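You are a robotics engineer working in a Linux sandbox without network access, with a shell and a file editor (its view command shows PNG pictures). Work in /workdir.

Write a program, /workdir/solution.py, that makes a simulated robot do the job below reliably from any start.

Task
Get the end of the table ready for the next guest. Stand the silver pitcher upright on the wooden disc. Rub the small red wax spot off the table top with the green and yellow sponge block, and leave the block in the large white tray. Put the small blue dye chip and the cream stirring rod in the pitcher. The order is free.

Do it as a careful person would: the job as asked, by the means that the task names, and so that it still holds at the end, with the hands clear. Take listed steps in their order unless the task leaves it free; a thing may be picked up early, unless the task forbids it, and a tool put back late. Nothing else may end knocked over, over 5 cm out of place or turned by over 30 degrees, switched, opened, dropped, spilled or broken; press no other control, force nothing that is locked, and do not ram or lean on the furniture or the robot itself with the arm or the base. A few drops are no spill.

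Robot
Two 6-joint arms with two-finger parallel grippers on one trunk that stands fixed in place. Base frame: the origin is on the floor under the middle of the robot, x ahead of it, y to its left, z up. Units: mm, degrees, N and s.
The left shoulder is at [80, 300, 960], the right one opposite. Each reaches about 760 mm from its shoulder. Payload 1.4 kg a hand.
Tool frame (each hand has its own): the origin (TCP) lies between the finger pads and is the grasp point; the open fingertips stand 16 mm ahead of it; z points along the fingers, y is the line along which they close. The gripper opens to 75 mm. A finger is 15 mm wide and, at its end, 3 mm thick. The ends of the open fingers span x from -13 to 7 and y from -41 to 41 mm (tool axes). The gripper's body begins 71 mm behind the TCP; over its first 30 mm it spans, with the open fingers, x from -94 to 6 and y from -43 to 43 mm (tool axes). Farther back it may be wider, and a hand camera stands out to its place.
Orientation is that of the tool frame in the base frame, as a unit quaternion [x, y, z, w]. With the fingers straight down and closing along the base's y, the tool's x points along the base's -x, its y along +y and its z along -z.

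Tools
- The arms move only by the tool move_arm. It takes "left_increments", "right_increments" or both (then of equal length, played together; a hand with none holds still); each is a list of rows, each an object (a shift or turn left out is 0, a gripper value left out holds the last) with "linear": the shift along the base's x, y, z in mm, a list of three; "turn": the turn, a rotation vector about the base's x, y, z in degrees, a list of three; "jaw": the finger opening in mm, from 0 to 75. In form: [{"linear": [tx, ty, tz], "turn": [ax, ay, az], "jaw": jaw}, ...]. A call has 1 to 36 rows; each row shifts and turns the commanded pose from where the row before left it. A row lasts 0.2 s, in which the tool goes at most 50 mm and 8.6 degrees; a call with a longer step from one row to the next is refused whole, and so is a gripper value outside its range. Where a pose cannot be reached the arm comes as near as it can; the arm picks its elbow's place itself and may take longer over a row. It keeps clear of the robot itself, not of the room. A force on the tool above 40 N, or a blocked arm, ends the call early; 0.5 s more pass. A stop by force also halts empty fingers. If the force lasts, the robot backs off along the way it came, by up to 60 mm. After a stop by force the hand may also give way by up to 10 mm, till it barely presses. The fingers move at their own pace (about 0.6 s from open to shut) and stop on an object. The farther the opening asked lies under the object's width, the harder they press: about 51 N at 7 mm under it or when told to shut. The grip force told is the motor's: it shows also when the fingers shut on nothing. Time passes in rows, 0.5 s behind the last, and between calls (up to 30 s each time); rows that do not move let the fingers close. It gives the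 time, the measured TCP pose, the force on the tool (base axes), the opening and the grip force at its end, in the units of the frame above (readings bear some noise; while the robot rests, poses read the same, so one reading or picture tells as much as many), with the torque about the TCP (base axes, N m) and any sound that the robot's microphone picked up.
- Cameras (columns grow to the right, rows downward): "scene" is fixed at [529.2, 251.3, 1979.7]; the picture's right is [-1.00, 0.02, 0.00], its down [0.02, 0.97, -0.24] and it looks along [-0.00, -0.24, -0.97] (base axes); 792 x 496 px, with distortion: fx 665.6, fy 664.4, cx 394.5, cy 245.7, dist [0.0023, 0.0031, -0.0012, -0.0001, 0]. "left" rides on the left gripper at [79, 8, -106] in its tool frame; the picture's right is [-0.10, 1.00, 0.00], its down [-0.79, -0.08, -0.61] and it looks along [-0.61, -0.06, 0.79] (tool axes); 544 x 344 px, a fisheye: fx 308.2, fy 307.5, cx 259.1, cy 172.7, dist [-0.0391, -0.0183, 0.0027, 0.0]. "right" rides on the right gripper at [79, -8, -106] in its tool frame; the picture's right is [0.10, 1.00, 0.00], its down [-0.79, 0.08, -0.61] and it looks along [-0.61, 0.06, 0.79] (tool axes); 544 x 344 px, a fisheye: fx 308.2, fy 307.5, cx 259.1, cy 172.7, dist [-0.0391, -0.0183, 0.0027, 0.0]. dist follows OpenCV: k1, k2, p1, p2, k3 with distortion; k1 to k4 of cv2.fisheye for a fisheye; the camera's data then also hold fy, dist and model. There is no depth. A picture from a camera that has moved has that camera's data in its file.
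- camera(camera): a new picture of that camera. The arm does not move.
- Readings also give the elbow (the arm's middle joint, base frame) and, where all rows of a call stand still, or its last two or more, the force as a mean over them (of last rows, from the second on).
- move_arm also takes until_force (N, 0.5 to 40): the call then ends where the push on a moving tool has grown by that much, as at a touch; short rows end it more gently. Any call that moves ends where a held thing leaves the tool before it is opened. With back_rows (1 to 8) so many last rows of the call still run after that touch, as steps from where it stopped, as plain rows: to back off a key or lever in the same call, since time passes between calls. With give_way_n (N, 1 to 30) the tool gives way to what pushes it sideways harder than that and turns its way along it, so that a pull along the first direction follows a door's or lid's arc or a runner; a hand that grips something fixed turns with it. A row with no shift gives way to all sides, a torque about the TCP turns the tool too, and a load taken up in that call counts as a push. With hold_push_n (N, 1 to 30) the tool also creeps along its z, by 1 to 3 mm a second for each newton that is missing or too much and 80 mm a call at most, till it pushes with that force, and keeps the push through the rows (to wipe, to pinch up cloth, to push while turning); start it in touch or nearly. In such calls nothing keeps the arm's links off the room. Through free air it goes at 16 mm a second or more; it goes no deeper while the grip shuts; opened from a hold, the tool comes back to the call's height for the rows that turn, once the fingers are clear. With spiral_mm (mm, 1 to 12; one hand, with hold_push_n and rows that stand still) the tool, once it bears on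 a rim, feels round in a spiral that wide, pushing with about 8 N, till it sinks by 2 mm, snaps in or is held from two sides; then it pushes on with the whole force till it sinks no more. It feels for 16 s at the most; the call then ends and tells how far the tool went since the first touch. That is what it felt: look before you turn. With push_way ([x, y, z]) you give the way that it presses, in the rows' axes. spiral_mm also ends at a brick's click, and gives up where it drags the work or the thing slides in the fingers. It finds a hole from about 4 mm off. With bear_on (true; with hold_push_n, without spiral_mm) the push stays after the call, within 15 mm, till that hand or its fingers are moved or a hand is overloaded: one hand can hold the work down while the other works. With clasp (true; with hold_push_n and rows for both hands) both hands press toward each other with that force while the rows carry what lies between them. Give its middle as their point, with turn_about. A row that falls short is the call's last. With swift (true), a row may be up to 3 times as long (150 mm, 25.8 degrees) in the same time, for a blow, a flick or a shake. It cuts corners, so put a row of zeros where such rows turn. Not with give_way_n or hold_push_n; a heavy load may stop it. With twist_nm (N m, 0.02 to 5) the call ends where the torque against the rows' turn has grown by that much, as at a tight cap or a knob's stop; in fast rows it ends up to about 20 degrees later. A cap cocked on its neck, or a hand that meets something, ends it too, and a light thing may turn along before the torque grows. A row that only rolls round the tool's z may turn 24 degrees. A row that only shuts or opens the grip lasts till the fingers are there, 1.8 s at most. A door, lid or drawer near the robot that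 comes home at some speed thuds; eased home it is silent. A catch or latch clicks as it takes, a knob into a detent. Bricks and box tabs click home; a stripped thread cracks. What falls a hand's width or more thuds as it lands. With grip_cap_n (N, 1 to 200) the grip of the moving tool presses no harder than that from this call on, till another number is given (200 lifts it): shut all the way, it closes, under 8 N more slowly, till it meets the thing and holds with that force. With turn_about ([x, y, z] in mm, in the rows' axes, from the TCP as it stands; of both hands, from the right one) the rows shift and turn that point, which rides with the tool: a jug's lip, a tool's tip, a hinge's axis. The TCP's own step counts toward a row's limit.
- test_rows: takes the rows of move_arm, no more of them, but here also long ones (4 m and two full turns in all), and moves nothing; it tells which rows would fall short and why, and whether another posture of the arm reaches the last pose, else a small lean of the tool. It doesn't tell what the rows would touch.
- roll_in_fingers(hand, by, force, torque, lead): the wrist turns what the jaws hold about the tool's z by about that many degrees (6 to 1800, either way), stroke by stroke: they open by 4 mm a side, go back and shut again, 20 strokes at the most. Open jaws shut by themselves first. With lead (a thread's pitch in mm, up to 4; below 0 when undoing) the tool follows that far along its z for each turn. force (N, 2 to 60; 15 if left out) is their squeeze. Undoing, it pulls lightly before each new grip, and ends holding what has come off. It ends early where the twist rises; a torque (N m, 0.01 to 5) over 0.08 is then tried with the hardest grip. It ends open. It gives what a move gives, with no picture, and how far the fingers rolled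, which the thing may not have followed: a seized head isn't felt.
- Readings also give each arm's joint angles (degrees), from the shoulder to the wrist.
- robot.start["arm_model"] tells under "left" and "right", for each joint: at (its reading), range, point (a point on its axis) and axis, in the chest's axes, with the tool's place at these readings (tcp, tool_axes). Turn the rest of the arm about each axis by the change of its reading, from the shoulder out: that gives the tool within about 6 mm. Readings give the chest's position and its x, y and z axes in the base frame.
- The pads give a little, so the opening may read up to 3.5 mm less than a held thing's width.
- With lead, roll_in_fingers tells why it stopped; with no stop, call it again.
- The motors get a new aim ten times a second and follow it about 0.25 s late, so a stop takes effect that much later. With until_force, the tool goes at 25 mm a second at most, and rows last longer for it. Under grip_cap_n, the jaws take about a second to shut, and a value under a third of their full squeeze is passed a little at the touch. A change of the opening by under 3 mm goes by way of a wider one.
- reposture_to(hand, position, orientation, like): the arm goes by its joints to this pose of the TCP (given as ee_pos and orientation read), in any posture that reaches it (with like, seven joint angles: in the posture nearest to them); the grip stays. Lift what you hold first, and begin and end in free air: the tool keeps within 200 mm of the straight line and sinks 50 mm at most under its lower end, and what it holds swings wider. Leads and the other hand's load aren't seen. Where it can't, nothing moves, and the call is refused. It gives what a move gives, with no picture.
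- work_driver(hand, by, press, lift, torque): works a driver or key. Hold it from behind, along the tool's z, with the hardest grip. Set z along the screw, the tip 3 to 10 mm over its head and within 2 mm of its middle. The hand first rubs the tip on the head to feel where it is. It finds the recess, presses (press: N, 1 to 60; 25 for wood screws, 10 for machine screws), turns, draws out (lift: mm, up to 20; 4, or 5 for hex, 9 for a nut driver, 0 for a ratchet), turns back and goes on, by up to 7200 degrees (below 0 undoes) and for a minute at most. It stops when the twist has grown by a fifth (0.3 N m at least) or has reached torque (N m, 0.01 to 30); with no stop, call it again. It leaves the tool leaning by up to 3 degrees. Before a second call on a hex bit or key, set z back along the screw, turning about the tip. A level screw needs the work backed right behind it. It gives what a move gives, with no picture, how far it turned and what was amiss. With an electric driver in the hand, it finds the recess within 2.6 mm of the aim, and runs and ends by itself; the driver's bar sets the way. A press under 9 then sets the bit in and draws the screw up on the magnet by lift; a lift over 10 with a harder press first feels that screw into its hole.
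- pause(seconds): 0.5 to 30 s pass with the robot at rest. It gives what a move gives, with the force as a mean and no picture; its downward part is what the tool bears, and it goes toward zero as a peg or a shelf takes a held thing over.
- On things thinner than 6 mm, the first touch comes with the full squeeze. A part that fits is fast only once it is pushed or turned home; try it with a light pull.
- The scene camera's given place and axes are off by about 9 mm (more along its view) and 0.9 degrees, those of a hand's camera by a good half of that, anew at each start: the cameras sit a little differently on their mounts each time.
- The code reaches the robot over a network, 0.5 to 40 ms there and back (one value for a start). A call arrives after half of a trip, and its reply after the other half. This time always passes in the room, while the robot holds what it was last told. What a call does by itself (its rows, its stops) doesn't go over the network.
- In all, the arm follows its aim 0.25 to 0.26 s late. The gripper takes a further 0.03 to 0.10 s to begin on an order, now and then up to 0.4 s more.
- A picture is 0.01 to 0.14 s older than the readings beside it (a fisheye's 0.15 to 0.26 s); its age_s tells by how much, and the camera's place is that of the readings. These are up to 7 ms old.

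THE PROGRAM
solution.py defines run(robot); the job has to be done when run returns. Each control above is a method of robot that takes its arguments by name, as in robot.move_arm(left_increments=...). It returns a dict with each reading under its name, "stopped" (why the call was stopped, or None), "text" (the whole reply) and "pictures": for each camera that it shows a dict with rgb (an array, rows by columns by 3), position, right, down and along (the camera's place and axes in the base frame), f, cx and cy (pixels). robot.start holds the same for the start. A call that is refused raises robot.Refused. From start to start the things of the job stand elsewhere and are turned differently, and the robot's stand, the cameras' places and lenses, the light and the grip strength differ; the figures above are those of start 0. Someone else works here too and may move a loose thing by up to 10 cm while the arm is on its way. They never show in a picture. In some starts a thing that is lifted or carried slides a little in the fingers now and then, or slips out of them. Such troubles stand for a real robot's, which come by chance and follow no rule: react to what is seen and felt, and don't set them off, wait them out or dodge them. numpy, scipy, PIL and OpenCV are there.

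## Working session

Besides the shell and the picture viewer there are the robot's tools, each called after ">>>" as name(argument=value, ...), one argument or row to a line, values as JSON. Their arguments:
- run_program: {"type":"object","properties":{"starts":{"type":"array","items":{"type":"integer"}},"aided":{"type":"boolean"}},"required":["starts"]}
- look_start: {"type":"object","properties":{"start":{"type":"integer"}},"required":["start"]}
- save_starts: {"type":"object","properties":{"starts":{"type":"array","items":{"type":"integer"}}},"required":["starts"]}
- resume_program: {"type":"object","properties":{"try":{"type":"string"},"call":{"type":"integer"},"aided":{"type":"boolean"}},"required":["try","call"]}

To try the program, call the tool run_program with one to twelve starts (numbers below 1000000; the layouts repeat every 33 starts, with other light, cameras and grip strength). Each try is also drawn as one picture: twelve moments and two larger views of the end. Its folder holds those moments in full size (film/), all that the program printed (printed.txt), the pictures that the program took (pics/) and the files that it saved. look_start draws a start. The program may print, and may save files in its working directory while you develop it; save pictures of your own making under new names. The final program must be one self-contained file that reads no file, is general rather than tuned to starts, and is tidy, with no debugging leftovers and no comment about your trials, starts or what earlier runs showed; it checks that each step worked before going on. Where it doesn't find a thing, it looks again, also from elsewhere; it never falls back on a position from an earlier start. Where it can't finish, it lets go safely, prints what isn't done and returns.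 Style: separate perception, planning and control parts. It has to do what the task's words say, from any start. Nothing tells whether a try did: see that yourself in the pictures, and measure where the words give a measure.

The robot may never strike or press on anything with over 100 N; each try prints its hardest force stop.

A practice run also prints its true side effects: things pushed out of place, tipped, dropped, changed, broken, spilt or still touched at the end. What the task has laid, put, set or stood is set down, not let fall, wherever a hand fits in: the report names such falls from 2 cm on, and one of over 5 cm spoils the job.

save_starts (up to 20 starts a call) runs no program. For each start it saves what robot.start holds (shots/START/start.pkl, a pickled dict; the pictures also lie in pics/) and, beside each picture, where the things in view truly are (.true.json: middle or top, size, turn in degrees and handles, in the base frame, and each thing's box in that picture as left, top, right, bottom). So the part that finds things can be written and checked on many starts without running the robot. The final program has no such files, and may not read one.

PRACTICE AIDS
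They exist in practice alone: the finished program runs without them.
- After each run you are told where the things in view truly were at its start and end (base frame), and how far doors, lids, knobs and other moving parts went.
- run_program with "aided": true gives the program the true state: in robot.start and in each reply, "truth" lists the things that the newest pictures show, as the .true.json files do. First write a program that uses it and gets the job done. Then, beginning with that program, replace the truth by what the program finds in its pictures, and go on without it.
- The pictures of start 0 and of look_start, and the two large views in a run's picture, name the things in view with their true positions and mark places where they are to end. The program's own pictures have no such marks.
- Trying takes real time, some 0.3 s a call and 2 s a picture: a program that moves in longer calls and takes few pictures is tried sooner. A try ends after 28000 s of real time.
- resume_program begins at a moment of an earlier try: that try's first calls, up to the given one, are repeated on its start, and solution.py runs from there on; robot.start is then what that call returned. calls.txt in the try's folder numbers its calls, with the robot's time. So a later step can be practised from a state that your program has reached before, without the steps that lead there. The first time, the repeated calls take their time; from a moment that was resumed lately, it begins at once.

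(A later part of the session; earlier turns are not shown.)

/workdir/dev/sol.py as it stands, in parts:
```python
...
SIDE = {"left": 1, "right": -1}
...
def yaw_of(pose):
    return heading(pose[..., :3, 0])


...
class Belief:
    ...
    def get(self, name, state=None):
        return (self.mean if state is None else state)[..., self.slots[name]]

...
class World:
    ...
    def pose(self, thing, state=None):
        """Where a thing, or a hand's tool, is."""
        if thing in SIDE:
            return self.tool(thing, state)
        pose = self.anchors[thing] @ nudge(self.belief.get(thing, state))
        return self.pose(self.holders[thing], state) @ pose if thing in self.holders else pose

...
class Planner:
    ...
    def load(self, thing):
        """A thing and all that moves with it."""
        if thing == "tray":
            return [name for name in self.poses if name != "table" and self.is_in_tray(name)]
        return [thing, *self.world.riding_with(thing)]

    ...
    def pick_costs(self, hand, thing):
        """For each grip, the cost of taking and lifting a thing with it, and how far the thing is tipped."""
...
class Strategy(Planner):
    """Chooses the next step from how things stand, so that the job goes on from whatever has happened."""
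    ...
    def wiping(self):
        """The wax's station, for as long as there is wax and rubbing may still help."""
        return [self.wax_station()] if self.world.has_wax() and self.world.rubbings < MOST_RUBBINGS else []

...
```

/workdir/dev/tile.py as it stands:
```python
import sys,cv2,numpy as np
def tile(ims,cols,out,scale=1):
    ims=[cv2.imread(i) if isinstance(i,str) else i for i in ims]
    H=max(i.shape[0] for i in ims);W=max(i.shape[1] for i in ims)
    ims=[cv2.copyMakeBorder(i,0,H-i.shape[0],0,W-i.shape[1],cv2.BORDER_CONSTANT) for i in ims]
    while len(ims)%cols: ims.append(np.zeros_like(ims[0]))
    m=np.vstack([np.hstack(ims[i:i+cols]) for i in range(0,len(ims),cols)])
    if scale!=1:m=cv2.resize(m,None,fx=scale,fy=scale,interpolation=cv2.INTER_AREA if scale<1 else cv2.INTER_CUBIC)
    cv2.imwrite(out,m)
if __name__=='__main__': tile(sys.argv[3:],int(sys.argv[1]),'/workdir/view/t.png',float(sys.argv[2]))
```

```bash
cd /workdir; sed -n 340,640p parts/p5_plan.py
```

```text
        base, s = arm_base(hand), SIDE[hand]
        toward = heading(place(self.poses["table"], np.array([[60.0, 0, 0]]))[0] - base)
        return [joints_for(hand, aimed_tool(hand, base + out * turn(2, toward + s * aside)[:, 0] + up * UP, pitch, s * roll))
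                for out, aside, up, pitch, roll in ((330, 0, 130, 20, 0), (400, 0, 100, 25, 35), (500, 10, 160, 62, 0),
                                                    (430, 35, 140, 45, 0), (430, -20, 140, 45, 0))]

    def way_out(self, hand):
        """The tool's pose after the short straight move that best gets an empty hand clear."""
        tool, spheres = self.world.tool(hand), carried_spheres(self.world, hand)
        inward = unit((arm_base(hand) - tool[:3, 3]) * [1, 1, 0])
        shifts = STAND_OFF * unit(np.array([-tool[:3, 2], UP - tool[:3, 2], UP, UP + inward, inward, 0 * UP]))
        joints = self.world.rough_joints(hand, frame(tool[:3, 3] + np.linspace(0.25, 1, 4)[:, None, None] * shifts, tool[:3, :3]))
        gaps = np.minimum(self.space(hand).arm_gaps(joints, spheres), 12).sum(0) - np.arange(len(shifts))
        return shifted(tool, shifts[np.argmax(np.where(leeway(joints).min(0) > 0, gaps, -999))])

    # ---- stations

    def disc_station(self):
        """The pitcher in the middle of the disc, or if need be a little nearer to an arm."""
        disc = self.poses["disc"]
        nearer = [10 * unit((arm_base(hand) - disc[:3, 3]) * [1, 1, 0]) @ disc[:3, :3] for hand in SIDE]
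        goals = np.vstack([grid([x], [y], DISC_HEIGHT, range(0, 360, 8)) for x, y, _ in [np.zeros(3), *nearer]])
        room = self.room_around("pitcher", disc @ goals, "disc")
        return from_above("disc", goals, 20, np.linalg.norm(goals[:, :2, 3], axis=1) / 10 + strain(room, 3, 25))

    def tray_station(self):
        """The sponge flat on the tray's floor."""
        goals = grid(np.linspace(-150, 150, 21), np.linspace(-60, 60, 7), TRAY_FLOOR, range(0, 360, 15))
        corners = np.abs(place(goals, PIECES["sponge"]["foam"])[..., :2]).max(1)
        to_wall = (np.array([TRAY_LENGTH, TRAY_WIDTH]) / 2 - TRAY_SLOPE - corners).min(1)
        goals, to_wall = goals[to_wall > 4], to_wall[to_wall > 4]
        room = self.room_around("sponge", self.poses["tray"] @ goals, "tray")
        costs = 1.5 * strain(to_wall, 4, 25) + 2 * strain(room, 12, FAR)
        goals, costs = goals[np.isfinite(costs)], costs[np.isfinite(costs)]
        toward = place(inverse(self.poses["tray"]), arm_base(self.nearer_hand("tray"))[None])[0]
        return Station("tray", np.vstack([goals] * len(TIPS)),
                       np.vstack([raised(goals, TRAY_HEIGHT + 10, tip, toward) for tip in TIPS]),
                       np.concatenate([costs + cost for cost in TIPS.values()]))

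    def wax_station(self):
        """The sponge on the wax, with room to rub."""
        x, y, _ = self.world.wax.mean(0)
        goals = grid([x], [y], 0, range(0, 360, 10))
        return from_above("table", goals, 30, 2 * strain(self.room_around("sponge", self.poses["table"] @ goals), 12, FAR))

    def table_station(self, thing):
        """Free places on the table, off the way that the tray has to go back."""
        goals = grid(np.arange(70, 321, 25), np.arange(-225, 226, 25), 0, range(0, 360, 30))
        poses = self.poses["table"] @ goals
        borne = over_table(self.poses["table"], place(poses, BODIES[thing][::5, :3]), 8).all(1) | (thing == "pitcher")
        costs = np.where(borne & over_table(self.poses["table"], poses[:, :3, 3], 65), 0.0, np.inf)
        for planner in self.with_tray_at_home():
            kept = np.isfinite(costs)
            costs[kept] += strain(planner.room_around(thing, poses[kept]), 12, FAR)
        return from_above("table", goals, 20, costs)

    def with_tray_at_home(self):
        """This planner, and if the tray has been drawn from its place, one for when it is back."""
        home = self.world.tray_home
        return [self] + ([] if home is None else [self.imagine("tray", self.poses["table"] @ home)])

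    def aside_station(self, thing):
        """Free places out of the tray's way toward the robot, from which a thing is easily taken on."""
        station = self.table_station(thing)
        poses = self.poses["table"] @ station.goals
        costs = station.costs + self.regrip_costs(thing, poses, self.onward_costs(thing)).clip(0, 4) / 2
        if self.knows("tray") and self.world.tray_home is None:
            tray = self.poses["tray"]
            drawn = shifted(tray, 150 * unit((arm_base(self.nearer_hand("tray")) - tray[:3, 3]) * [1, 1, 0]))
            local = place(inverse(drawn), poses[:, :3, 3])[:, :2]
            outside = box_distance(local, 0, (TRAY_LENGTH / 2, TRAY_WIDTH / 2))
            costs += 1.5 * strain(outside, -TRAY_WIDTH, 130) * (self.is_in_tray("pitcher") or thing == "sponge")
        return station._replace(costs=costs)

    def onward_costs(self, thing):
        """For each hand and grip, roughly how hard it is to bring a thing to where it has to end."""
        grips, costs = GRIPS[thing]
        if thing == "pitcher" and self.knows("disc") or thing == "sponge" and self.knows("tray"):
            station = self.disc_station() if thing == "pitcher" else self.tray_station()
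            return {hand: costs + self.place_bounds(hand, thing, grips, station)[2].min(1, initial=np.inf) for hand in SIDE}
        return {hand: np.where(costs < 0.1, costs, np.inf) for hand in SIDE}

    def regrip_costs(self, thing, poses, onward):
        """For each of some poses of a thing, roughly how hard it is to take it on from there."""
        costs = np.full(len(poses), np.inf)
        for hand, later in onward.items():
            kept = np.isfinite(later)
            tools = poses[:, None] @ GRIPS[thing][0][kept]
            reach = later[kept] + self.reach_cost(hand, tools, tools @ BACKED_OFF, shifted(tools, 30 * UP))
            costs = np.minimum(costs, self.with_rough_room(reach, hand, tools, self.load(thing)).min(1, initial=np.inf))
        return costs

    def filling(self, thing):
        return self.transfer(thing, FILLING_STATIONS[thing])

    def staging_station(self, fillings):
        """Places where the pitcher can be filled, and from which it best goes on to the disc."""
        table, spots = self.poses["table"], grid(np.arange(75, 330, 25), np.arange(-200, 201, 25), 0, [0])
        far = {hand: (np.maximum(flat_distance(table @ spots, frame(arm_base(hand))) - 430, 0) / 70) ** 2 for hand in SIDE}
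        rough = 0.2 * sum(far.values())
        for planner in self.with_tray_at_home():
            space = planner.space(None, "table", *self.load("pitcher"))
            rough += strain(space.body_gaps(table @ spots, padded([(0, 0, 15)], PITCHER_RADIUS)), 16, FAR)
        for thing in fillings:
            rough += np.min([self.pick_costs(hand, thing)[0].min().clip(0, 9) + far[hand] for hand in SIDE], 0)
            rough += 3 * strain(flat_distance(table @ spots, self.poses[thing]), 0, 220)
        onward = self.onward_costs("pitcher")
        goals, costs = [np.zeros((0, 4, 4))], [[]]
        while np.isfinite(rough.min()) and len(goals) < 7 and sum(np.min(c, initial=9) < 1.5 for c in costs) < 3:
            spot = spots[np.argmin(rough)]
            rough[flat_distance(spots, spot) < 45] = np.inf
            goals.append(spot @ standing(0, 0, 0, np.arange(0, 360, 10)))
            costs.append(self.staging_costs(table @ goals[-1], fillings, onward))
        return from_above("table", np.vstack(goals), 20, np.concatenate(costs))

    def to_disc_costs(self, poses, onward):
        """Roughly how hard it is to get the pitcher to the disc from some poses; at worst it is turned once more."""
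        easiest = min(later.min() for later in onward.values())
        return np.minimum(self.regrip_costs("pitcher", poses, onward), min(easiest, 9) + 2 * EXTRA_STEP)

    def staging_costs(self, poses, fillings, onward):
        """What speaks against each way of turning the pitcher at one place."""
        costs = self.to_disc_costs(poses, onward)
        for planner in self.with_tray_at_home():
            costs += strain(planner.room_around("pitcher", poses), 10, FAR)
        for thing in fillings:
            costs += 2 * strain(flat_distance(poses @ frame((HANDLE_X[1], 0, 0)), self.poses[thing]), 0, 150)
        if np.isfinite(costs.min()):
            there = self.imagine("pitcher", poses[np.argmin(costs)])
            costs += sum(min(there.filling(thing).cost, 12) for thing in fillings)
        return costs

    def slide_cost(self, goal):
        """What speaks against sliding the tray straight to a pose: things in its way, or too little table under it."""
        there = self.imagine("tray", goal)
        heavy = [there.poses[thing][:3, 3] for thing in self.load("tray") if thing in ("tray", "pitcher")]
        if not over_table(self.poses["table"], np.array(heavy), 30).all():
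            return np.inf
        least = min(8, self.room_around("tray", self.poses["tray"]) - 1)
        return strain(self.room_around("tray", between(self.poses["tray"], goal, np.linspace(0.2, 1, 5))), least, 30).max()

    def pull_station(self, left_over):
        """The tray drawn toward the robot; left_over tells what is still to overcome from there."""
        tray = self.poses["tray"]
        toward = heading(arm_base(self.nearer_hand("tray")) - tray[:3, 3])
        goals, costs = [], []
        for angle, length in itertools.product(toward + np.arange(-40, 41, 20), range(40, 201, 20)):
            goals.append(shifted(tray, length * turn(2, angle)[:, 0]))
            cost = self.slide_cost(goals[-1]) + length / 100
            hopeful = cost < min(costs, default=np.inf)
            costs.append(cost + left_over(self.imagine("tray", goals[-1])) if hopeful else np.inf)
        return from_above("table", inverse(self.poses["table"]) @ np.array(goals), 0, np.array(costs))

    def home_station(self):
        """The tray back where it stood, or as near to that as it can go."""
        home = self.poses["table"] @ self.world.tray_home
        shorts = np.array([0, 10, 20])
        goals = frame(home[:3, 3] + shorts[:, None] * unit((self.poses["tray"] - home)[:3, 3]), home[:3, :3])
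        costs = shorts / 15 + [self.slide_cost(goal) / 2 for goal in goals]
        return from_above("table", inverse(self.poses["table"]) @ goals, 0, costs)


# ======================================================================================
# Planning: the order of the steps
# ======================================================================================

ON_DISC, AT_HOME = 22.0, 25.0
MOST_FAILURES, MOST_RUBBINGS = 6, 5


def cheapest(*transfers):
    return min(transfers, key=lambda transfer: transfer.cost)


class Strategy(Planner):
    """Chooses the next step from how things stand, so that the job goes on from whatever has happened."""

    def is_in_pitcher(self, thing):
        return self.world.holders.get(thing) == "pitcher"

    def pitcher_is_on_disc(self):
        return self.knows("pitcher", "disc") and flat_distance(self.poses["pitcher"], self.poses["disc"]) < ON_DISC

    def sponge_is_in_tray(self):
        return self.is_in_tray("sponge") and \
            in_tray(self.poses["tray"], place(self.poses["sponge"], PIECES["sponge"]["foam"]), TRAY_SLOPE / 2).all()

    def tray_is_away(self):
        home = self.world.tray_home
        if home is None:
            return False
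        shift, angle = gap_between(self.poses["tray"], self.poses["table"] @ home)
        return shift > AT_HOME or 12 < angle < 168

    def undone(self):
        done = {"the wax spot is not rubbed off": self.world.wax is not None and not len(self.world.wax),
                "the sponge is not in the tray": self.sponge_is_in_tray(),
                "the chip is not in the pitcher": self.is_in_pitcher("chip"),
                "the rod is not in the pitcher": self.is_in_pitcher("rod"),
                "the pitcher is not on the disc": self.pitcher_is_on_disc(),
                "the tray is not back in its place": not self.tray_is_away()}
        return [text for text, is_done in done.items() if not is_done]

    def may_take(self, thing):
        return self.knows(thing) and sum(failure.thing == thing for failure in self.failures) < MOST_FAILURES

    def wiping(self):
        """The wax's station, for as long as there is wax and rubbing may still help."""
        return [self.wax_station()] if self.world.has_wax() and self.world.rubbings < MOST_RUBBINGS else []

    def next_step(self):
        """The first kind of step that is easy; the harder they all are, the more roundabout kinds are weighed."""
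        kinds = [self.sponge_to_tray, self.wipe_only, self.tray_back, self.pitcher_step, self.tray_nearer,
                 self.make_room]
        steps = []
        for limit, count in ((2.2, 5), (3.2, 5), (5.5, 5), (np.inf, 6)):
            for number, kind in enumerate(kinds[:count]):
                if number == len(steps):
                    steps.append(kind())
                if steps[number].cost < limit:
                    return steps[number]
        return NO_TRANSFER

    def sponge_to_tray(self):
        if not (self.may_take("sponge") and self.knows("tray")) or self.sponge_is_in_tray() and not self.wiping():
            return NO_TRANSFER
        return self.transfer("sponge", *self.wiping(), self.tray_station())

    def wipe_only(self):
        if not (self.may_take("sponge") and self.wiping()):
            return NO_TRANSFER
        step = self.transfer("sponge", *self.wiping(), self.aside_station("sponge"))
        return self.own_cost(step)

    def own_cost(self, transfer):
        """A transfer without the share of its cost that stands for later steps."""
        if not transfer.hand:
            return transfer
        return transfer._replace(cost=transfer.cost - transfer.stations[-1].costs[transfer.choices[-1]])

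    def tray_back(self, last=False):
        """Slides the tray back once it is no longer needed near, or as the last thing to be done."""
        needed = self.is_in_tray("pitcher") or not self.sponge_is_in_tray() or self.wiping()
        if not (self.tray_is_away() and self.may_take("tray")) or needed and not last:
            return NO_TRANSFER
        return self.transfer("tray", self.home_station())

    def pitcher_step(self):
        """Fills the pitcher where it is, takes it to the disc to be filled there, or takes it to a place between."""
        if not (self.may_take("pitcher") and self.knows("disc")):
            return NO_TRANSFER
        fillings = [thing for thing in ("chip", "rod")
                    if self.may_take(thing) and not self.is_in_pitcher(thing) and np.isfinite(self.pick_cost(thing))]
        on_disc = self.pitcher_is_on_disc()
        if on_disc and not fillings:
            return NO_TRANSFER
        plans = []
        direct = NO_TRANSFER if on_disc else self.transfer("pitcher", self.disc_station())
        if direct.hand:
            there = self.after(direct)
            plans.append((direct.cost + sum(there.filling(thing).cost for thing in fillings), direct))
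        if fillings:
            steps = [self.filling(thing) for thing in fillings]
            later = 0 if on_disc else min(direct.cost, self.pick_cost("pitcher") + 2 * EXTRA_STEP)
            plans.append((sum(step.cost for step in steps) + later + 0.2, steps[0]))
        detour = EXTRA_STEP * (1 + on_disc)
        if min([total for total, _ in plans], default=np.inf) > self.pick_cost("pitcher") + detour + 0.8:
            staging = self.transfer("pitcher", self.staging_station(fillings))
            plans.append((staging.cost + detour, self.own_cost(staging)))
        total, step = min(plans, key=lambda plan: plan[0], default=(np.inf, NO_TRANSFER))
        return step if np.isfinite(total) else NO_TRANSFER

    def tray_nearer(self):
        """Draws the tray nearer, to get the pitcher out of it or the sponge into it."""
        def left_over(planner):
            if for_pitcher:
                return planner.pick_cost("pitcher")
            return planner.onward_costs("sponge")[self.nearer_hand("tray")].min()

        for_pitcher = self.is_in_tray("pitcher")
        if not self.may_take("tray") or not for_pitcher and (self.sponge_is_in_tray() or not self.may_take("sponge")):
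            return NO_TRANSFER
        step = self.transfer("tray", self.pull_station(lambda planner: 1.5 * left_over(planner)))
        if not step.hand or left_over(self.after(step)) > left_over(self) - 1:
            return NO_TRANSFER
        return step._replace(cost=max(self.own_cost(step).cost, left_over(self.after(step)), 0 if for_pitcher else 2.5))

    def make_room(self):
        """Sets a small thing aside, or lays it down turned, if that lets the job go on."""
        best = NO_TRANSFER
        for thing in ("sponge", "chip", "rod"):
            if self.may_take(thing) and not self.is_in_pitcher(thing) and not self.is_in_tray(thing):
                step = self.own_cost(self.transfer(thing, self.aside_station(thing)))
                if step.cost < best.cost:
                    there = self.after(step)
                    then = cheapest(there.sponge_to_tray(), there.tray_back(), there.pitcher_step(), there.tray_nearer())
                    best = cheapest(best, step._replace(cost=max(step.cost, then.cost + 1)))
        return best
```

```bash
cd /workdir; ls runs/013_start12297 | head -20; cat runs/013_start12297/printed.txt | cut -c1-220 | head -50; cat dev/waxv.py; cat dev/t_wax.py; cat dev/ov.py; cat dev/dbg.py
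```

```text
calls.txt
film
film.png
full.txt
log.pkl
o002_left.jpg
o003_left.jpg
o004_right.jpg
o005_right.jpg
o006_scene.jpg
o007_right.jpg
o008_scene.jpg
o009_right.jpg
o010_scene.jpg
o011_scene.jpg
o012_left.jpg
o013_scene.jpg
o014_left.jpg
o015_scene.jpg
o016_left.jpg
STEP #14 t32 tray>table 0.3 r/23
STEP #38 t92 pitcher>table 3.5 l/74+10H
STEP #65 t157 chip>pitcher 0.5 l/30
STEP #96 t222 rod>pitcher 0.5 l/27
STEP #124 t287 pitcher>disc 0.0 l/62H
   NOTICED disc ([], True) look 49 pit(-7,1,-3)tilt 1/1 dis(-6,1,-1) tra(-8,4,1) rod(18,22,4) spo(-6,4,-0)
   RECOVER #143 the disc does not show in its place
STEP #155 t344 pitcher>disc 0.0 l/62H
   NOTICED disc ([], True) look 61 pit(-7,-0,-4)tilt 2/2 dis(-5,-0,-1) tra(-8,3,1) rod(13,16,-0) spo(-6,3,-0)
STEP #186 t402 tray>table 0.1 r/23
Not done: the wax spot is not rubbed off; the sponge is not in the tray. t=448 cpu 153
from dbg import *
import glob
ims=[]
for d in sys.argv[1:]:
    fs=sorted(glob.glob(d+'/w*.pkl'));S=[pickle.load(open(f,'rb')) for f in fs];S=[s for s in S if s[1]=='scene']
    W=S[-1][0];c=place(W.pose('table'),W.spot).mean(0);row=[]
    for s in (S[1],S[-1]):
        v=W.view('scene',s[2]);top=TopView(v,TABLE_Z,.8,(c[0]-100,c[0]+100),(c[1]-100,c[1]+100))
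        row.append(cv2.remap(v.rgb[:,:,::-1].copy(),top.pixels,None,cv2.INTER_CUBIC)[:250,:250])
    t,ex=redness(v,W.pose('table'));i,j=np.unravel_index(np.argmin(np.linalg.norm(t.points-c,axis=-1)),ex.shape)
    e=np.pad(ex,67)[i:i+134,j:j+134];print(d,'max %.3f'%e.max(),'p99.5 %.3f'%np.percentile(e,99.5))
    row.append(cv2.applyColorMap(cv2.resize(np.clip(e/0.04*255,0,255).astype(np.uint8),(250,250)),cv2.COLORMAP_JET))
    ims.append(np.vstack(row))
cv2.imwrite('/workdir/view/t.png',np.hstack(ims))
from dbg import *
import glob
for d in sys.argv[1:]:
    o=[]
    for f in sorted(glob.glob(d+'/w*.pkl')):
        W,c,p,T=pickle.load(open(f,'rb'))
        if c!='scene' or W.spot is None or W.holders.get('sponge'): continue
        W.rubbings=0;v=W.view(c,p);W.wax=None;W.check_wax(v);o.append('-' if W.wax is None else str(len(W.wax)))
    print(d,' '.join(o))
import sys,glob,cv2,numpy as np
d=sys.argv[1];ims=[]
for k in sys.argv[2:]:
    f=glob.glob(f'/workdir/runs/{d}/o{int(k):03d}_*.jpg')[0];im=cv2.imread(f);im=cv2.resize(im,(816,516),interpolation=cv2.INTER_AREA);cv2.putText(im,k,(5,25),0,.8,(0,255,255),2);ims.append(im)
while len(ims)%2: ims.append(0*ims[0])
cv2.imwrite('/workdir/view/t.png',np.vstack([np.hstack(ims[i:i+2]) for i in range(0,len(ims),2)]))
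import sys,pickle,time;sys.path.insert(0,'/workdir/dev')
from sol import *
from tdet import truth
from tile import tile
np.set_printoptions(precision=1,suppress=True,linewidth=190)
def overlay(W,v,k=1.5):
    im=cv2.resize(v.rgb[:,:,::-1],None,fx=k,fy=k,interpolation=cv2.INTER_CUBIC)
    hid=cv2.resize(v.hidden,im.shape[1::-1]);im[hid>0]=im[hid>0]*.8+[40,0,0]
    poses=W.poses()
    for th,pose in poses.items():
        for pc in PIECES[th]:
            if pc=='foam':continue
            p,n=outline_points(v,pose,th,pc)
            if not len(p):continue
            ok=unobstructed(v,place(pose,p),(th,pc),poses);px=v.pixels(place(pose,p))
            off=find_edges(v,px,n,pc,4) if pc in EDGE_CUES else np.full(len(p),np.nan)
            for u,o,f in zip(px,ok,off):
                if o: cv2.circle(im,tuple(((u+.5)*k).astype(int)),1,(0,255,0) if abs(f)<2 else (0,0,255),-1)
    return im
def sup(v): return ' '.join(f'{k[:4]} {a}/{b}' for k,(a,b) in v.support.items())
```

```bash
cd /workdir/dev; cat > t1.py <<'E'
from dbg import *
import glob
d='/workdir/runs/013_start12297'
for f in sorted(glob.glob(d+'/w*.pkl'))[:14]:
    W,c,p,T=pickle.load(open(f,'rb'))
    print(f[-8:],c,None if W.spot is None else len(W.spot),None if W.wax is None else len(W.wax), sorted(W.anchors))
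W,c,p,T=pickle.load(open(d+'/w011.pkl','rb'))
for t in T: print(t['name'],t['centre'])
cv2.imwrite('/workdir/view/t.png',cv2.resize(p['rgb'][:,:,::-1],None,fx=1.6,fy=1.6,interpolation=cv2.INTER_CUBIC))
print(W.pose('table'));print(W.spot.mean(0))
S=Strategy(W)
print(S.wiping()[0].costs)
for h in SIDE: print(h,S.pick_costs(h,'sponge')[0])
E
python3 t1.py
```

```text
w001.pkl scene None None []
w002.pkl left 591 591 ['chip', 'disc', 'jar', 'pitcher', 'rod', 'sponge', 'table', 'tray']
w003.pkl left 591 591 ['chip', 'disc', 'jar', 'pitcher', 'rod', 'sponge', 'table', 'tray']
w004.pkl right 591 591 ['chip', 'disc', 'jar', 'pitcher', 'rod', 'sponge', 'table', 'tray']
w005.pkl right 591 591 ['chip', 'disc', 'jar', 'pitcher', 'rod', 'sponge', 'table', 'tray']
w006.pkl scene 591 591 ['chip', 'disc', 'jar', 'pitcher', 'rod', 'sponge', 'table', 'tray']
w007.pkl right 591 606 ['chip', 'disc', 'jar', 'pitcher', 'rod', 'sponge', 'table', 'tray']
w008.pkl scene 591 606 ['chip', 'disc', 'jar', 'pitcher', 'rod', 'sponge', 'table', 'tray']
w009.pkl right 591 606 ['chip', 'disc', 'jar', 'pitcher', 'rod', 'sponge', 'table', 'tray']
w010.pkl scene 591 606 ['chip', 'disc', 'jar', 'pitcher', 'rod', 'sponge', 'table', 'tray']
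w011.pkl scene 591 606 ['chip', 'disc', 'jar', 'pitcher', 'rod', 'sponge', 'table', 'tray']
w012.pkl left 591 624 ['chip', 'disc', 'jar', 'pitcher', 'rod', 'sponge', 'table', 'tray']
w013.pkl scene 591 624 ['chip', 'disc', 'jar', 'pitcher', 'rod', 'sponge', 'table', 'tray']
w014.pkl left 591 624 ['chip', 'disc', 'jar', 'pitcher', 'rod', 'sponge', 'table', 'tray']
pouring pitcher [650.0, -143.0, 960.0]
large wooden lid [669.0, 99.0, 907.0]
sponge [501.0, -173.0, 916.0]
work tray [769.0, -161.0, 920.0]
dye chip [521.0, 114.0, 906.0]
stirring rod [447.0, 257.0, 907.0]
[[  1.    0.   -0.  395.4]
 [ -0.    1.    0.   29.4]
 [  0.   -0.    1.  899.9]
 [  0.    0.    0.    1. ]]
[ 96.7 -45.6  -0. ]
[0.  0.  0.  0.  0.  0.  0.  0.  0.1 0.2 0.2 0.1 0.  0.  0.  0.1 0.2 0.1 0.  0.  0.  0.  0.  0.  0.  0.  0.1 0.2 0.2 0.1 0.  0.  0.  0.1 0.2 0.1]
left [inf inf inf inf inf inf inf inf inf inf inf inf inf inf inf inf inf inf inf inf inf inf]
right [inf inf inf inf inf inf inf inf inf inf inf inf inf inf inf inf inf inf inf inf inf inf]
```

View /workdir/view/t.png

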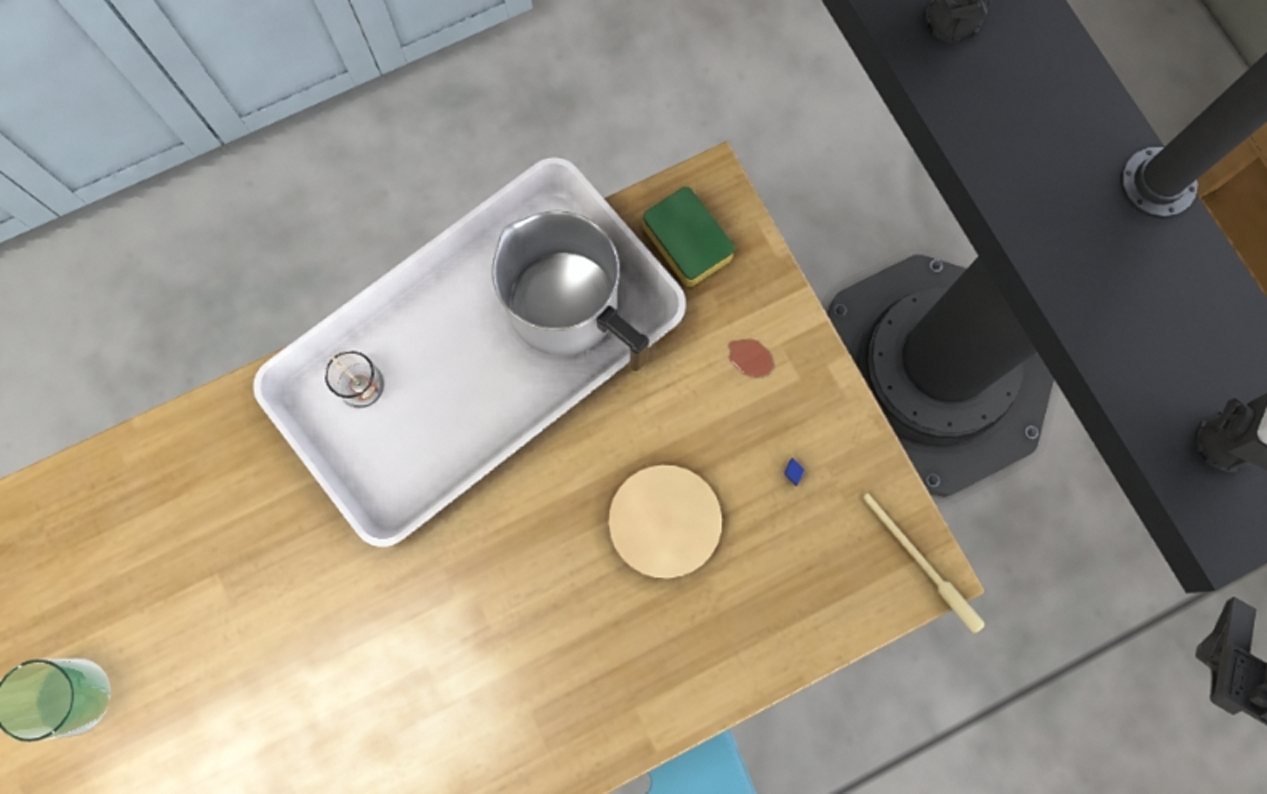

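```bash
cd /workdir/dev; cat > t1.py <<'E'
from dbg import *
from rec import d as dd
import glob
d='/workdir/runs/013_start12297'
W,c,p,T=pickle.load(open(d+'/w007.pkl','rb'))
W,c,p,T=pickle.load(open(d+'/w006.pkl','rb'))
for t in T: print(t['name'],t['centre'],t.get('turn'))
cv2.imwrite('/workdir/view/t.png',cv2.resize(p['rgb'][:,:,::-1],None,fx=1.2,fy=1.2,interpolation=cv2.INTER_CUBIC))
S=Strategy(W)
for h in SIDE: print(h,S.pick_costs(h,'sponge')[0])
print(yaw_of(W.pose('sponge')))
for k in (S.sponge_to_tray,S.wipe_only,S.pitcher_step,S.tray_nearer,S.make_room):
    t=k();print(k.__name__,dd(t) if t.hand else None)
E
python3 t1.py; python3 -c "print(12297%33)"
```

```text
pouring pitcher [698.0, -118.0, 960.0] None
large wooden lid [669.0, 99.0, 907.0] None
sponge [501.0, -173.0, 916.0] None
work tray [818.0, -138.0, 920.0] None
dye chip [521.0, 114.0, 906.0] None
stirring rod [447.0, 257.0, 907.0] None
left [inf inf inf inf inf inf inf inf inf inf inf inf inf inf inf inf inf inf inf inf inf inf]
right [inf inf inf inf inf inf inf inf inf inf inf inf inf 2.1 inf inf inf 2.7 inf inf inf inf]
97.73229785201877
sponge_to_tray None
wipe_only sponge>wax>table 2.3 r/30
pitcher_step chip>pitcher 4.2 r/41
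tray_nearer tray>table 0.3 r/23
make_room chip>table 1.3 l/22
21
```

View /workdir/view/t.png

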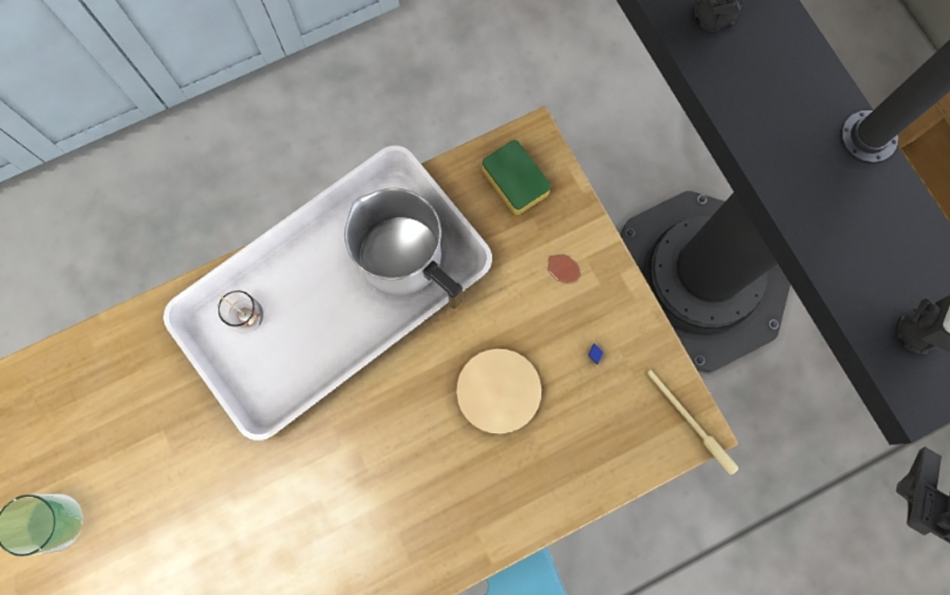

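```bash
cd /workdir/dev; python3 t_wax.py ../runs/013_start4109 ../runs/013_start8190 ../runs/013_start9220; python3 waxv.py ../runs/013_start4109 ../runs/013_start8190 ../runs/013_start9220 ../runs/013_start1030 ../runs/013_start2060; for s in 4109 8190 9220; do grep -c . ../runs/013_start$s/printed.txt; grep -E "STEP|RECOV|NOTICED" ../runs/013_start$s/printed.txt | head -14 | cut -c1-150; done
```

```text
../runs/013_start4109 613 616 617 - - - - - - - - - - - - - - - - - - 0 - - 0 0 0 0 0 0 0 0 0 0 0 0 0 0 0 0 0 0 0 0 0 0 0 0 0 0 0 0 0 0 0 0 0 0 0 0 0 0 0 0 0 0 0 0 0 0 0 0 0 0 0 0 0 0 0 0 0 0 0 0
../runs/013_start8190 615 621 624 - - - - - - - - -
../runs/013_start9220 582 580 579 - - - 0 0 0 0 0 0 -
../runs/013_start4109 max 0.011 p99.5 0.008
../runs/013_start8190 max 0.005 p99.5 0.004
../runs/013_start9220 max 0.011 p99.5 0.007
../runs/013_start1030 max 0.014 p99.5 0.008
../runs/013_start2060 max 0.014 p99.5 0.010
29
STEP #14 t34 sponge>wax>table 0.3 r/10
STEP #45 t99 sponge>wax>table 0.3 r/10
STEP #76 t164 sponge>wax>table 0.3 r/10
STEP #107 t230 sponge>wax>table 0.3 r/10
STEP #139 t299 sponge>wax>table 0.3 r/10
STEP #170 t366 tray>table 0.3 r/37
STEP #189 t425 sponge>tray 1.8 r/30
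STEP #219 t490 pitcher>disc 1.1 l/54+10
STEP #247 t547 tray>table 0.3 r/37
STEP #263 t590 tray>table 0.3 r/37
STEP #280 t627 tray>table 0.3 r/37
STEP #298 t667 tray>table 0.3 r/37
STEP #315 t704 tray>table 0.3 r/37
STEP #333 t743 tray>table 0.3 r/37
7
STEP #14 t33 sponge>wax>table 0.4 r/20
STEP #45 t104 sponge>wax>table 0.4 r/20
STEP #77 t177 sponge>wax>table 0.4 r/20
STEP #109 t254 sponge>wax>table 0.4 r/20
   NOTICED sponge (['rod'], False) look 37 pit(-1,-0,-0) dis(2,-2,-0) tra(-0,2,0) chi(3,-0,0) rod(-67,-410,0) spo(1,1,0)
   RECOVER #116 the rod has been moved
6
STEP #14 t32 sponge>wax>table 0.4 r/20
STEP #48 t105 sponge>wax>table 0.4 r/20
STEP #79 t176 pitcher>table 0.0 r/62H
   RECOVER #92 the right arm was stopped: stopped in row 13 (right hand): the held thing left the tool; the commanded pose is now the measured one
STEP #99 t225 pitcher>table 0.0 r/48H
```

View /workdir/view/t.png

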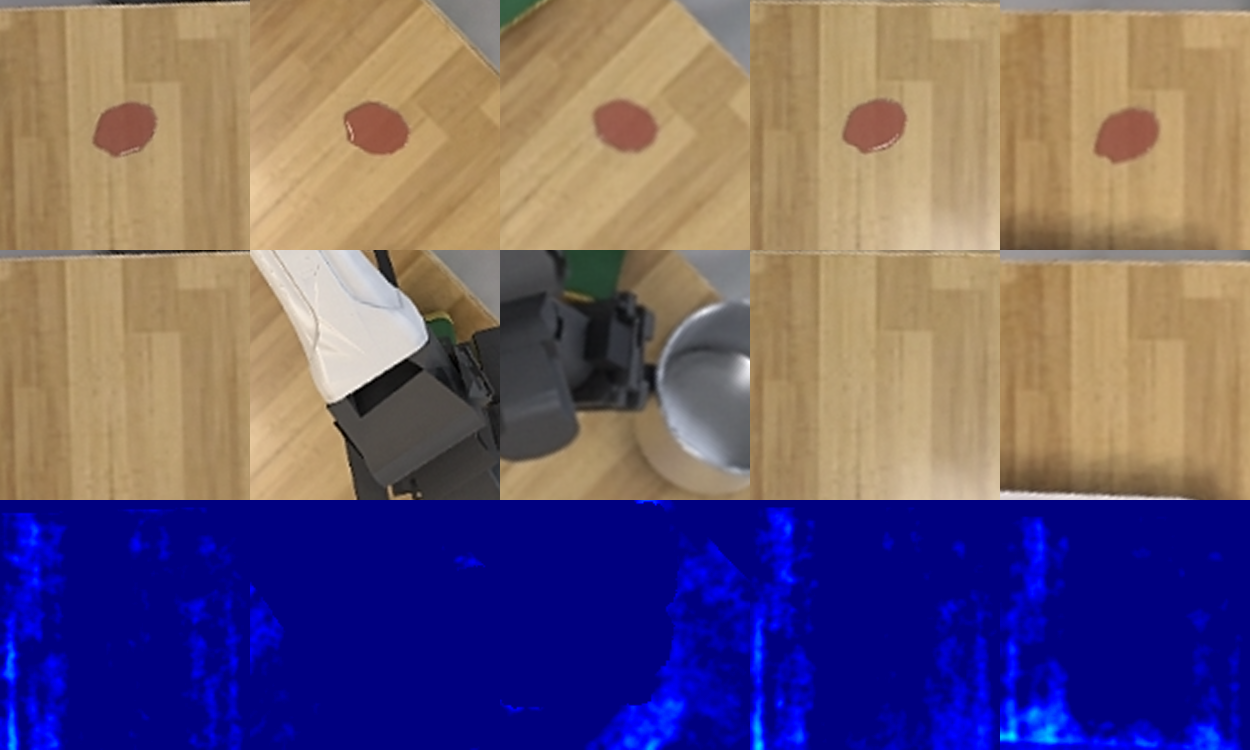

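```bash
cd /workdir; cat runs/013_start6166/printed.txt | cut -c1-200; grep -n "STEP" runs/013_start6166/full.txt; cat dev/fl.sh; cat dev/lg.py
```

```text
STEP #14 t32 sponge>wax>tray 1.3 r/30
STEP #53 t113 tray>table 0.1 r/23
STEP #71 t159 pitcher>table 0.3 r/48+10
STEP #97 t232 tray>table 0.1 r/23
STEP #113 t270 chip>pitcher 0.2 l/22
   !! dye chip moved [497. 123. 906.] -> [506.  71. 906.] before look 38
   NOTICED chip (['chip'], False) look 39 pit(-15,1,0) dis(-14,-1,-0) tra(-14,3,0) chi(-14,-0,0) rod(-15,2,-0) spo(-15,1,0) jar(-14,1,0)
   RECOVER #120 the chip has been moved
STEP #124 t299 chip>pitcher 0.3 l/22
STEP #153 t364 rod>pitcher 0.4 l/24
STEP #181 t431 pitcher>disc 0.0 r/62H
   NOTICED disc ([], True) look 70 pit(-13,-1,2)tilt 0/2 dis(-14,-1,-1) tra(-14,3,0) rod(-2,12,11) spo(-14,2,-0) jar(-14,-1,0)
   RECOVER #203 the disc does not show in its place
STEP #217 t500 pitcher>disc 0.0 r/62H
   !! sponge moved [ 621. -274.  920.] -> [ 689. -267.  920.] before look 79
   !! work tray moved [ 688. -247.  920.] -> [ 761. -255.  920.] before look 79
   !! extra long wick moved [ 577. -175.  968.] -> [ 668. -161.  968.] before look 79
   !! votive jar moved [ 578. -175.  929.] -> [ 668. -161.  929.] before look 79
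   NOTICED disc (['tray', 'sponge'], False) look 80 pit(8,8,52)tilt 3/26 dis(-14,-1,-1) tra(-16,4,0) rod(-5,24,77) spo(-15,2,0) jar(-15,0,-1)
   !! large wooden lid moved [662.  71. 907.] -> [710. 137. 907.] before look 83
   !! large wooden lid moved [710. 137. 907.] -> [735. 169. 907.] before look 85
STEP #254 t575 tray>table 0.1 r/23
The job is done. t=611 cpu 193
6:STEP #14 t32 sponge>wax>tray 1.3 r/30
26:STEP #53 t113 tray>table 0.1 r/23
34:STEP #71 t159 pitcher>table 0.3 r/48+10
48:STEP #97 t232 tray>table 0.1 r/23
56:STEP #113 t270 chip>pitcher 0.2 l/22
67:STEP #124 t299 chip>pitcher 0.3 l/22
84:STEP #153 t364 rod>pitcher 0.4 l/24
103:STEP #181 t431 pitcher>disc 0.0 r/62H
128:STEP #217 t500 pitcher>disc 0.0 r/62H
157:STEP #254 t575 tray>table 0.1 r/23
#!/bin/bash
# fl.sh run from to : compact log
sed -n "/STEP #$2 /,/STEP #$3 /p" /workdir/runs/$1/full.txt | grep -v "stops so far: [0-9]*\(, the hardest at 40 N\)\?$" | sed -E "s/ (${4:-tra|spo|jar|chi|rod|dis})\([-0-9,]*\)//g" | cut -c1-200
from dbg import *
L=pickle.load(open(f'/workdir/runs/{sys.argv[1]}/log.pkl','rb'))
for e in L:
    if int(sys.argv[2])<=e['n']<=int(sys.argv[3]):
        r=e['rep'];h=e['h'];print(e['n'],h[0],'t%.1f'%r['clock'],'rows',e['rows'],e['first'].get('jaw',''),'pos',np.array(r[h+'_ee_pos']),'aim',e['aim'][:3,3],'F',r[h+'_force'],'op',r[h+'_opening'],r[h+'_finger_force'],'lean %.1f'%(180-tilt_of(frame(axes=Rotation.from_quat(r[h+'_orientation']).as_matrix()))),r['stopped'] or '')
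```

```bash
cd /workdir; bash dev/fl.sh 013_start6166 181 254; cd dev; python3 lg.py 013_start6166 217 254; python3 ov.py 013_start6166 77 78 79 80 81 83
```

```text
STEP #181 t431 pitcher>disc 0.0 r/62H
  62 #184 t439 right tabl 25/27 disc 12/13 pitc 63/72 tray 28/31 spon 10/10 rod 0/18 | pit(-14,1,0)
  63 #185 t439 scene tabl 97/99 disc 37/37 pitc 44/57 tray 88/95 spon 36/36 rod 7/21 | pit(-14,1,0)
  64 #187 t442 right tabl 15/31 disc 8/11 pitc 60/82 tray 19/25 rod 0/3 | pit(-14,1,0)
  65 #188 t442 scene tabl 93/96 disc 37/37 pitc 44/57 tray 90/95 spon 36/36 rod 7/21 | pit(-14,1,0)
     grip err [ 0.8 -1.  -0.3] 0.3 force [-1.8 -2.6  0. ]
  66 #197 t458 right tabl 11/31 disc 8/10 tray 17/23 pitc 64/89 | pit(-13,-1,-2)tilt 1/1
     held pitcher 19.8 55.2 [ 0.7  0.4 -1.5  0.  -0.2 -0. ]
  67 #199 t462 right tabl 25/27 disc 14/14 tray 15/17 pitc 70/89 | pit(-14,-2,-2)tilt 1/1
     held pitcher 19.8 54.9 [ 0.8  0.4 -1.9 -0.2 -0.4 -0.1]
  68 #200 t462 scene tabl 88/90 disc 37/37 tray 86/95 spon 36/36 rod 7/23 pitc 30/35 | pit(-15,-2,-2)tilt 2/1
     held pitcher 19.8 54.9 [ 1.7  0.2 -1.7 -0.5 -0.4 -0.1]
  69 #202 t467 right tabl 23/23 disc 6/28 tray 4/19 pitc 47/88 | pit(-16,1,2)tilt 1/2
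     held pitcher 19.8 55.4 [ 1.8  0.9 -1.9  0.2 -0.6  0.4]
  70 #203 t467 scene tabl 87/89 tray 87/95 spon 36/36 rod 3/19 pitc 36/39 | pit(-13,-1,2)tilt 0/2
     held pitcher 19.8 55.4 [ 1.   1.4 -2.3 -0.3 -1.3  0.6]
   NOTICED disc ([], True) look 70 pit(-13,-1,2)tilt 0/2
With the pitcher: the disc does not show in its place.
   RECOVER #203 the disc does not show in its place
  71 #206 t479 right tabl 9/17 disc 14/14 tray 17/31 pitc 69/91 | pit(-14,0,-2)tilt 2/2
     held pitcher 19.8 54.7 [ 6.4  0.3 -7.8  0.2 -3.8  1.3]
  72 #207 t479 scene tabl 82/84 disc 37/37 tray 91/95 spon 36/36 rod 5/19 pitc 29/34 | pit(-14,1,-2)tilt 2/2
     held pitcher 19.8 54.7 [ 5.9  0.4 -7.8  0.7 -3.9  1.3]
  73 #217 t500 scene tabl 86/88 disc 37/37 tray 88/95 spon 36/36 rod 6/19 pitc 41/56 | pit(-14,2,-0)
   after: pit(-14,2,-0) inside {'rod', 'chip'} wax 0 offdisc 335
STEP #217 t500 pitcher>disc 0.0 r/62H
  74 #220 t509 right tabl 18/25 disc 16/16 tray 28/35 spon 24/24 pitc 68/75 rod 2/15 | pit(-13,1,-0)
  75 #221 t509 scene tabl 86/88 disc 37/37 tray 90/95 spon 36/36 pitc 41/56 rod 4/17 | pit(-14,2,-0)
  76 #223 t513 right tabl 13/20 disc 12/12 tray 24/37 spon 4/5 pitc 55/81 | pit(-14,1,-1)
  77 #224 t513 scene tabl 82/84 disc 37/37 tray 91/95 spon 36/36 pitc 41/56 rod 4/17 | pit(-14,1,-1)
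     grip err [ 1.   0.4 -0.4] 0.6 force [-1.4 -3.1  1. ]
  78 #232 t526 right tabl 8/18 disc 12/12 tray 20/32 pitc 67/87 | pit(-15,0,-2)tilt 1/1
     held pitcher 19.9 55.2 [ 0.4 -0.8 -0.1  0.3 -0.1 -0.1]
   !! sponge moved [ 621. -274.  920.] -> [ 689. -267.  920.] before look 79
   !! work tray moved [ 688. -247.  920.] -> [ 761. -255.  920.] before look 79
   !! extra long wick moved [ 577. -175.  968.] -> [ 668. -161.  968.] before look 79
   !! votive jar moved [ 578. -175.  929.] -> [ 668. -161.  929.] before look 79
  79 #234 t532 right tabl 16/30 disc 0/22 tray 4/18 pitc 19/87 | pit(9,9,53)tilt 2/26
     held pitcher 19.5 54.9 [ 0.3 -0.9 -0.1  0.3 -0.1 -0.1]
  80 #235 t532 scene tabl 85/91 disc 31/31 tray 7/86 spon 0/36 rod 0/18 pitc 18/35 | pit(8,8,52)tilt 3/26
     held pitcher 19.5 54.9 [ 1.3 -1.  -0.2 -0.2  0.1 -0. ]
   NOTICED disc (['tray', 'sponge'], False) look 80 pit(8,8,52)tilt 3/26
  81 #236 t532 right tabl 18/30 disc 0/20 pitc 17/89 tray 21/25 spon 6/7 | pit(8,8,54)tilt 3/26
     held pitcher 19.5 54.9 [ 1.6 -0.8 -0.2 -0.5  0.2 -0. ]
  82 #237 t532 scene tabl 91/93 disc 32/32 rod 0/18 pitc 18/35 tray 76/86 spon 34/34 | pit(7,8,54)tilt 3/26
     held pitcher 19.5 54.9 [ 3.4 -1.2 -0.3 -1.1 -0.4  0. ]
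   !! large wooden lid moved [662.  71. 907.] -> [710. 137. 907.] before look 83
  83 #239 t544 right tabl 8/47 disc 0/6 pitc 22/90 | pit(-3,16,50)tilt 6/22
     held pitcher 19.5 55.3 [ 3.4 -1.2 -0.3 -1.1 -0.4  0. ]
  84 #240 t544 scene tabl 90/92 rod 0/20 pitc 15/35 tray 79/89 spon 34/34 | pit(-2,16,50)tilt 6/22
     held pitcher 19.5 55.3 [ 3.  -0.3 -0.3 -0.3 -0.6 -0.1]
   !! large wooden lid moved [710. 137. 907.] -> [735. 169. 907.] before look 85
  85 #254 t575 scene tabl 100/102 rod 7/22 tray 82/92 spon 34/34 pitc 42/50 | pit(-15,-5,13)
   after: pit(-15,-5,13) inside {'rod', 'chip'} wax 0 offdisc 8
STEP #254 t575 tray>table 0.1 r/23
218 r t505.1 rows 4  pos [ 302.  -447.6 1100.3] aim [ 301.5 -448.5 1100.6] F [0.1, 0.8, -0.6] op 45.7 0.0 lean 25.2 
219 r t509.2 rows 17  pos [ 278.3 -252.5 1028.5] aim [ 277.8 -250.4 1029.2] F [0.5, -2.5, 2.3] op 45.7 0.1 lean 60.7 
222 r t512.9 rows 5  pos [ 303.  -216.6  993.4] aim [ 300.5 -215.5  990.5] F [0.8, -1.2, 1.9] op 45.7 0.1 lean 61.7 
225 r t516.9 rows 7  pos [ 311.7 -198.7  978.9] aim [ 310.9 -197.2  976.6] F [0.3, -2.3, 1.7] op 45.7 0.0 lean 62.2 
226 r t518.2 rows 4  pos [ 312.1 -197.1  983.1] aim [ 313.7 -196.5  987.3] F [-0.6, -1.1, -2.8] op 45.7 0.0 lean 62.3 
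227 r t520.2 rows 7  pos [ 321.2 -179.4  971.1] aim [ 321.2 -178.4  968.5] F [-1.4, -3.1, 1.0] op 45.7 0.2 lean 62.0 
228 r t521.7 rows 4  pos [ 321.6 -179.4  971.4] aim [ 321.1 -178.7  972.1] F [0.7, -1.4, 1.0] op 19.9 54.8 lean 62.2 
229 r t523.7 rows 7  pos [ 319.4 -181.3 1001.6] aim [ 324.3 -177.2 1019.6] F [0.9, 1.9, -4.5] op 19.9 54.6 lean 64.4 
230 r t525.0 rows 4  pos [ 319.9 -181.7  998.4] aim [ 323.8 -179.4 1010.6] F [-1.2, 1.8, -2.0] op 19.9 54.8 lean 64.0 
231 r t526.4 rows 4  pos [ 318.4 -185.   995.4] aim [ 321.5 -182.4 1006.5] F [0.8, 0.8, -2.7] op 19.9 55.2 lean 63.3 
233 r t532.1 rows 19  pos [ 516.1  -61.7 1067.2] aim [ 524.7  -59.3 1089.6] F [-4.2, -1.8, -2.9] op 19.5 54.9 lean 67.8 
238 r t544.3 rows 11  pos [ 602.3    9.4 1058.4] aim [ 603.5   12.6 1049.1] F [-6.1, -3.2, -0.7] op 19.5 55.3 lean 72.1 
241 r t549.2 rows 9  pos [ 603.7    9.2 1056.3] aim [ 599.5    9.7 1024.4] F [-4.9, -2.7, 2.9] op 19.5 54.9 lean 72.2 
242 r t551.5 rows 9  pos [ 603.6   11.5 1055. ] aim [ 596.2   10.9 1010.7] F [-1.9, -2.2, 2.8] op 19.5 55.0 lean 72.6 
243 r t553.9 rows 9  pos [ 603.2   12.5 1032.7] aim [594.6  11.9 995.9] F [-4.0, -3.2, 2.6] op 19.6 54.2 lean 69.8 
244 r t555.6 rows 6  pos [ 600.7   12.1 1026. ] aim [590.3  14.3 991.7] F [-2.3, -2.4, 2.9] op 19.5 54.7 lean 68.9 
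245 r t557.5 rows 7  pos [ 598.7   13.6 1008.3] aim [589.2  15.9 978.8] F [-0.4, -1.2, 3.4] op 19.6 54.9 lean 68.4 
246 r t558.9 rows 4  pos [ 598.7   13.7 1009. ] aim [591.1  17.3 996.1] F [-2.2, -2.3, -0.4] op 19.6 55.1 lean 68.4 
247 r t560.2 rows 4  pos [ 598.8   13.7 1009.5] aim [ 592.5   18.1 1004. ] F [0.4, -0.6, 0.2] op 19.6 55.2 lean 68.5 
248 r t561.5 rows 4  pos [ 598.7   14.6 1009.7] aim [ 592.6   18.5 1006.7] F [0.2, -1.3, -1.3] op 19.6 54.6 lean 68.4 
249 r t563.1 rows 5  pos [ 599.1   14.4 1008.6] aim [592.4  13.  995. ] F [3.0, 1.7, 2.2] op 19.6 54.2 lean 68.8 
250 r t564.6 rows 5  pos [ 599.1   14.7 1009.2] aim [ 598.    15.9 1011.6] F [3.7, 1.4, 1.3] op 19.6 55.3 lean 68.8 
251 r t566.1 rows 4  pos [ 598.8   14.9 1009.3] aim [ 598.1   16.8 1012.3] F [2.2, 0.1, -1.0] op 45.6 0.0 lean 68.8 
252 r t568.6 rows 10  pos [ 570.   -12.5 1024.7] aim [ 568.5  -14.7 1032.1] F [3.1, 1.4, -0.7] op 45.6 0.0 lean 68.5 
253 r t575.3 rows 22  pos [ 301.9 -450.4 1100.6] aim [ 300.  -451.4 1100.8] F [-1.7, 1.4, -4.1] op 45.6 0.1 lean 25.4 
```

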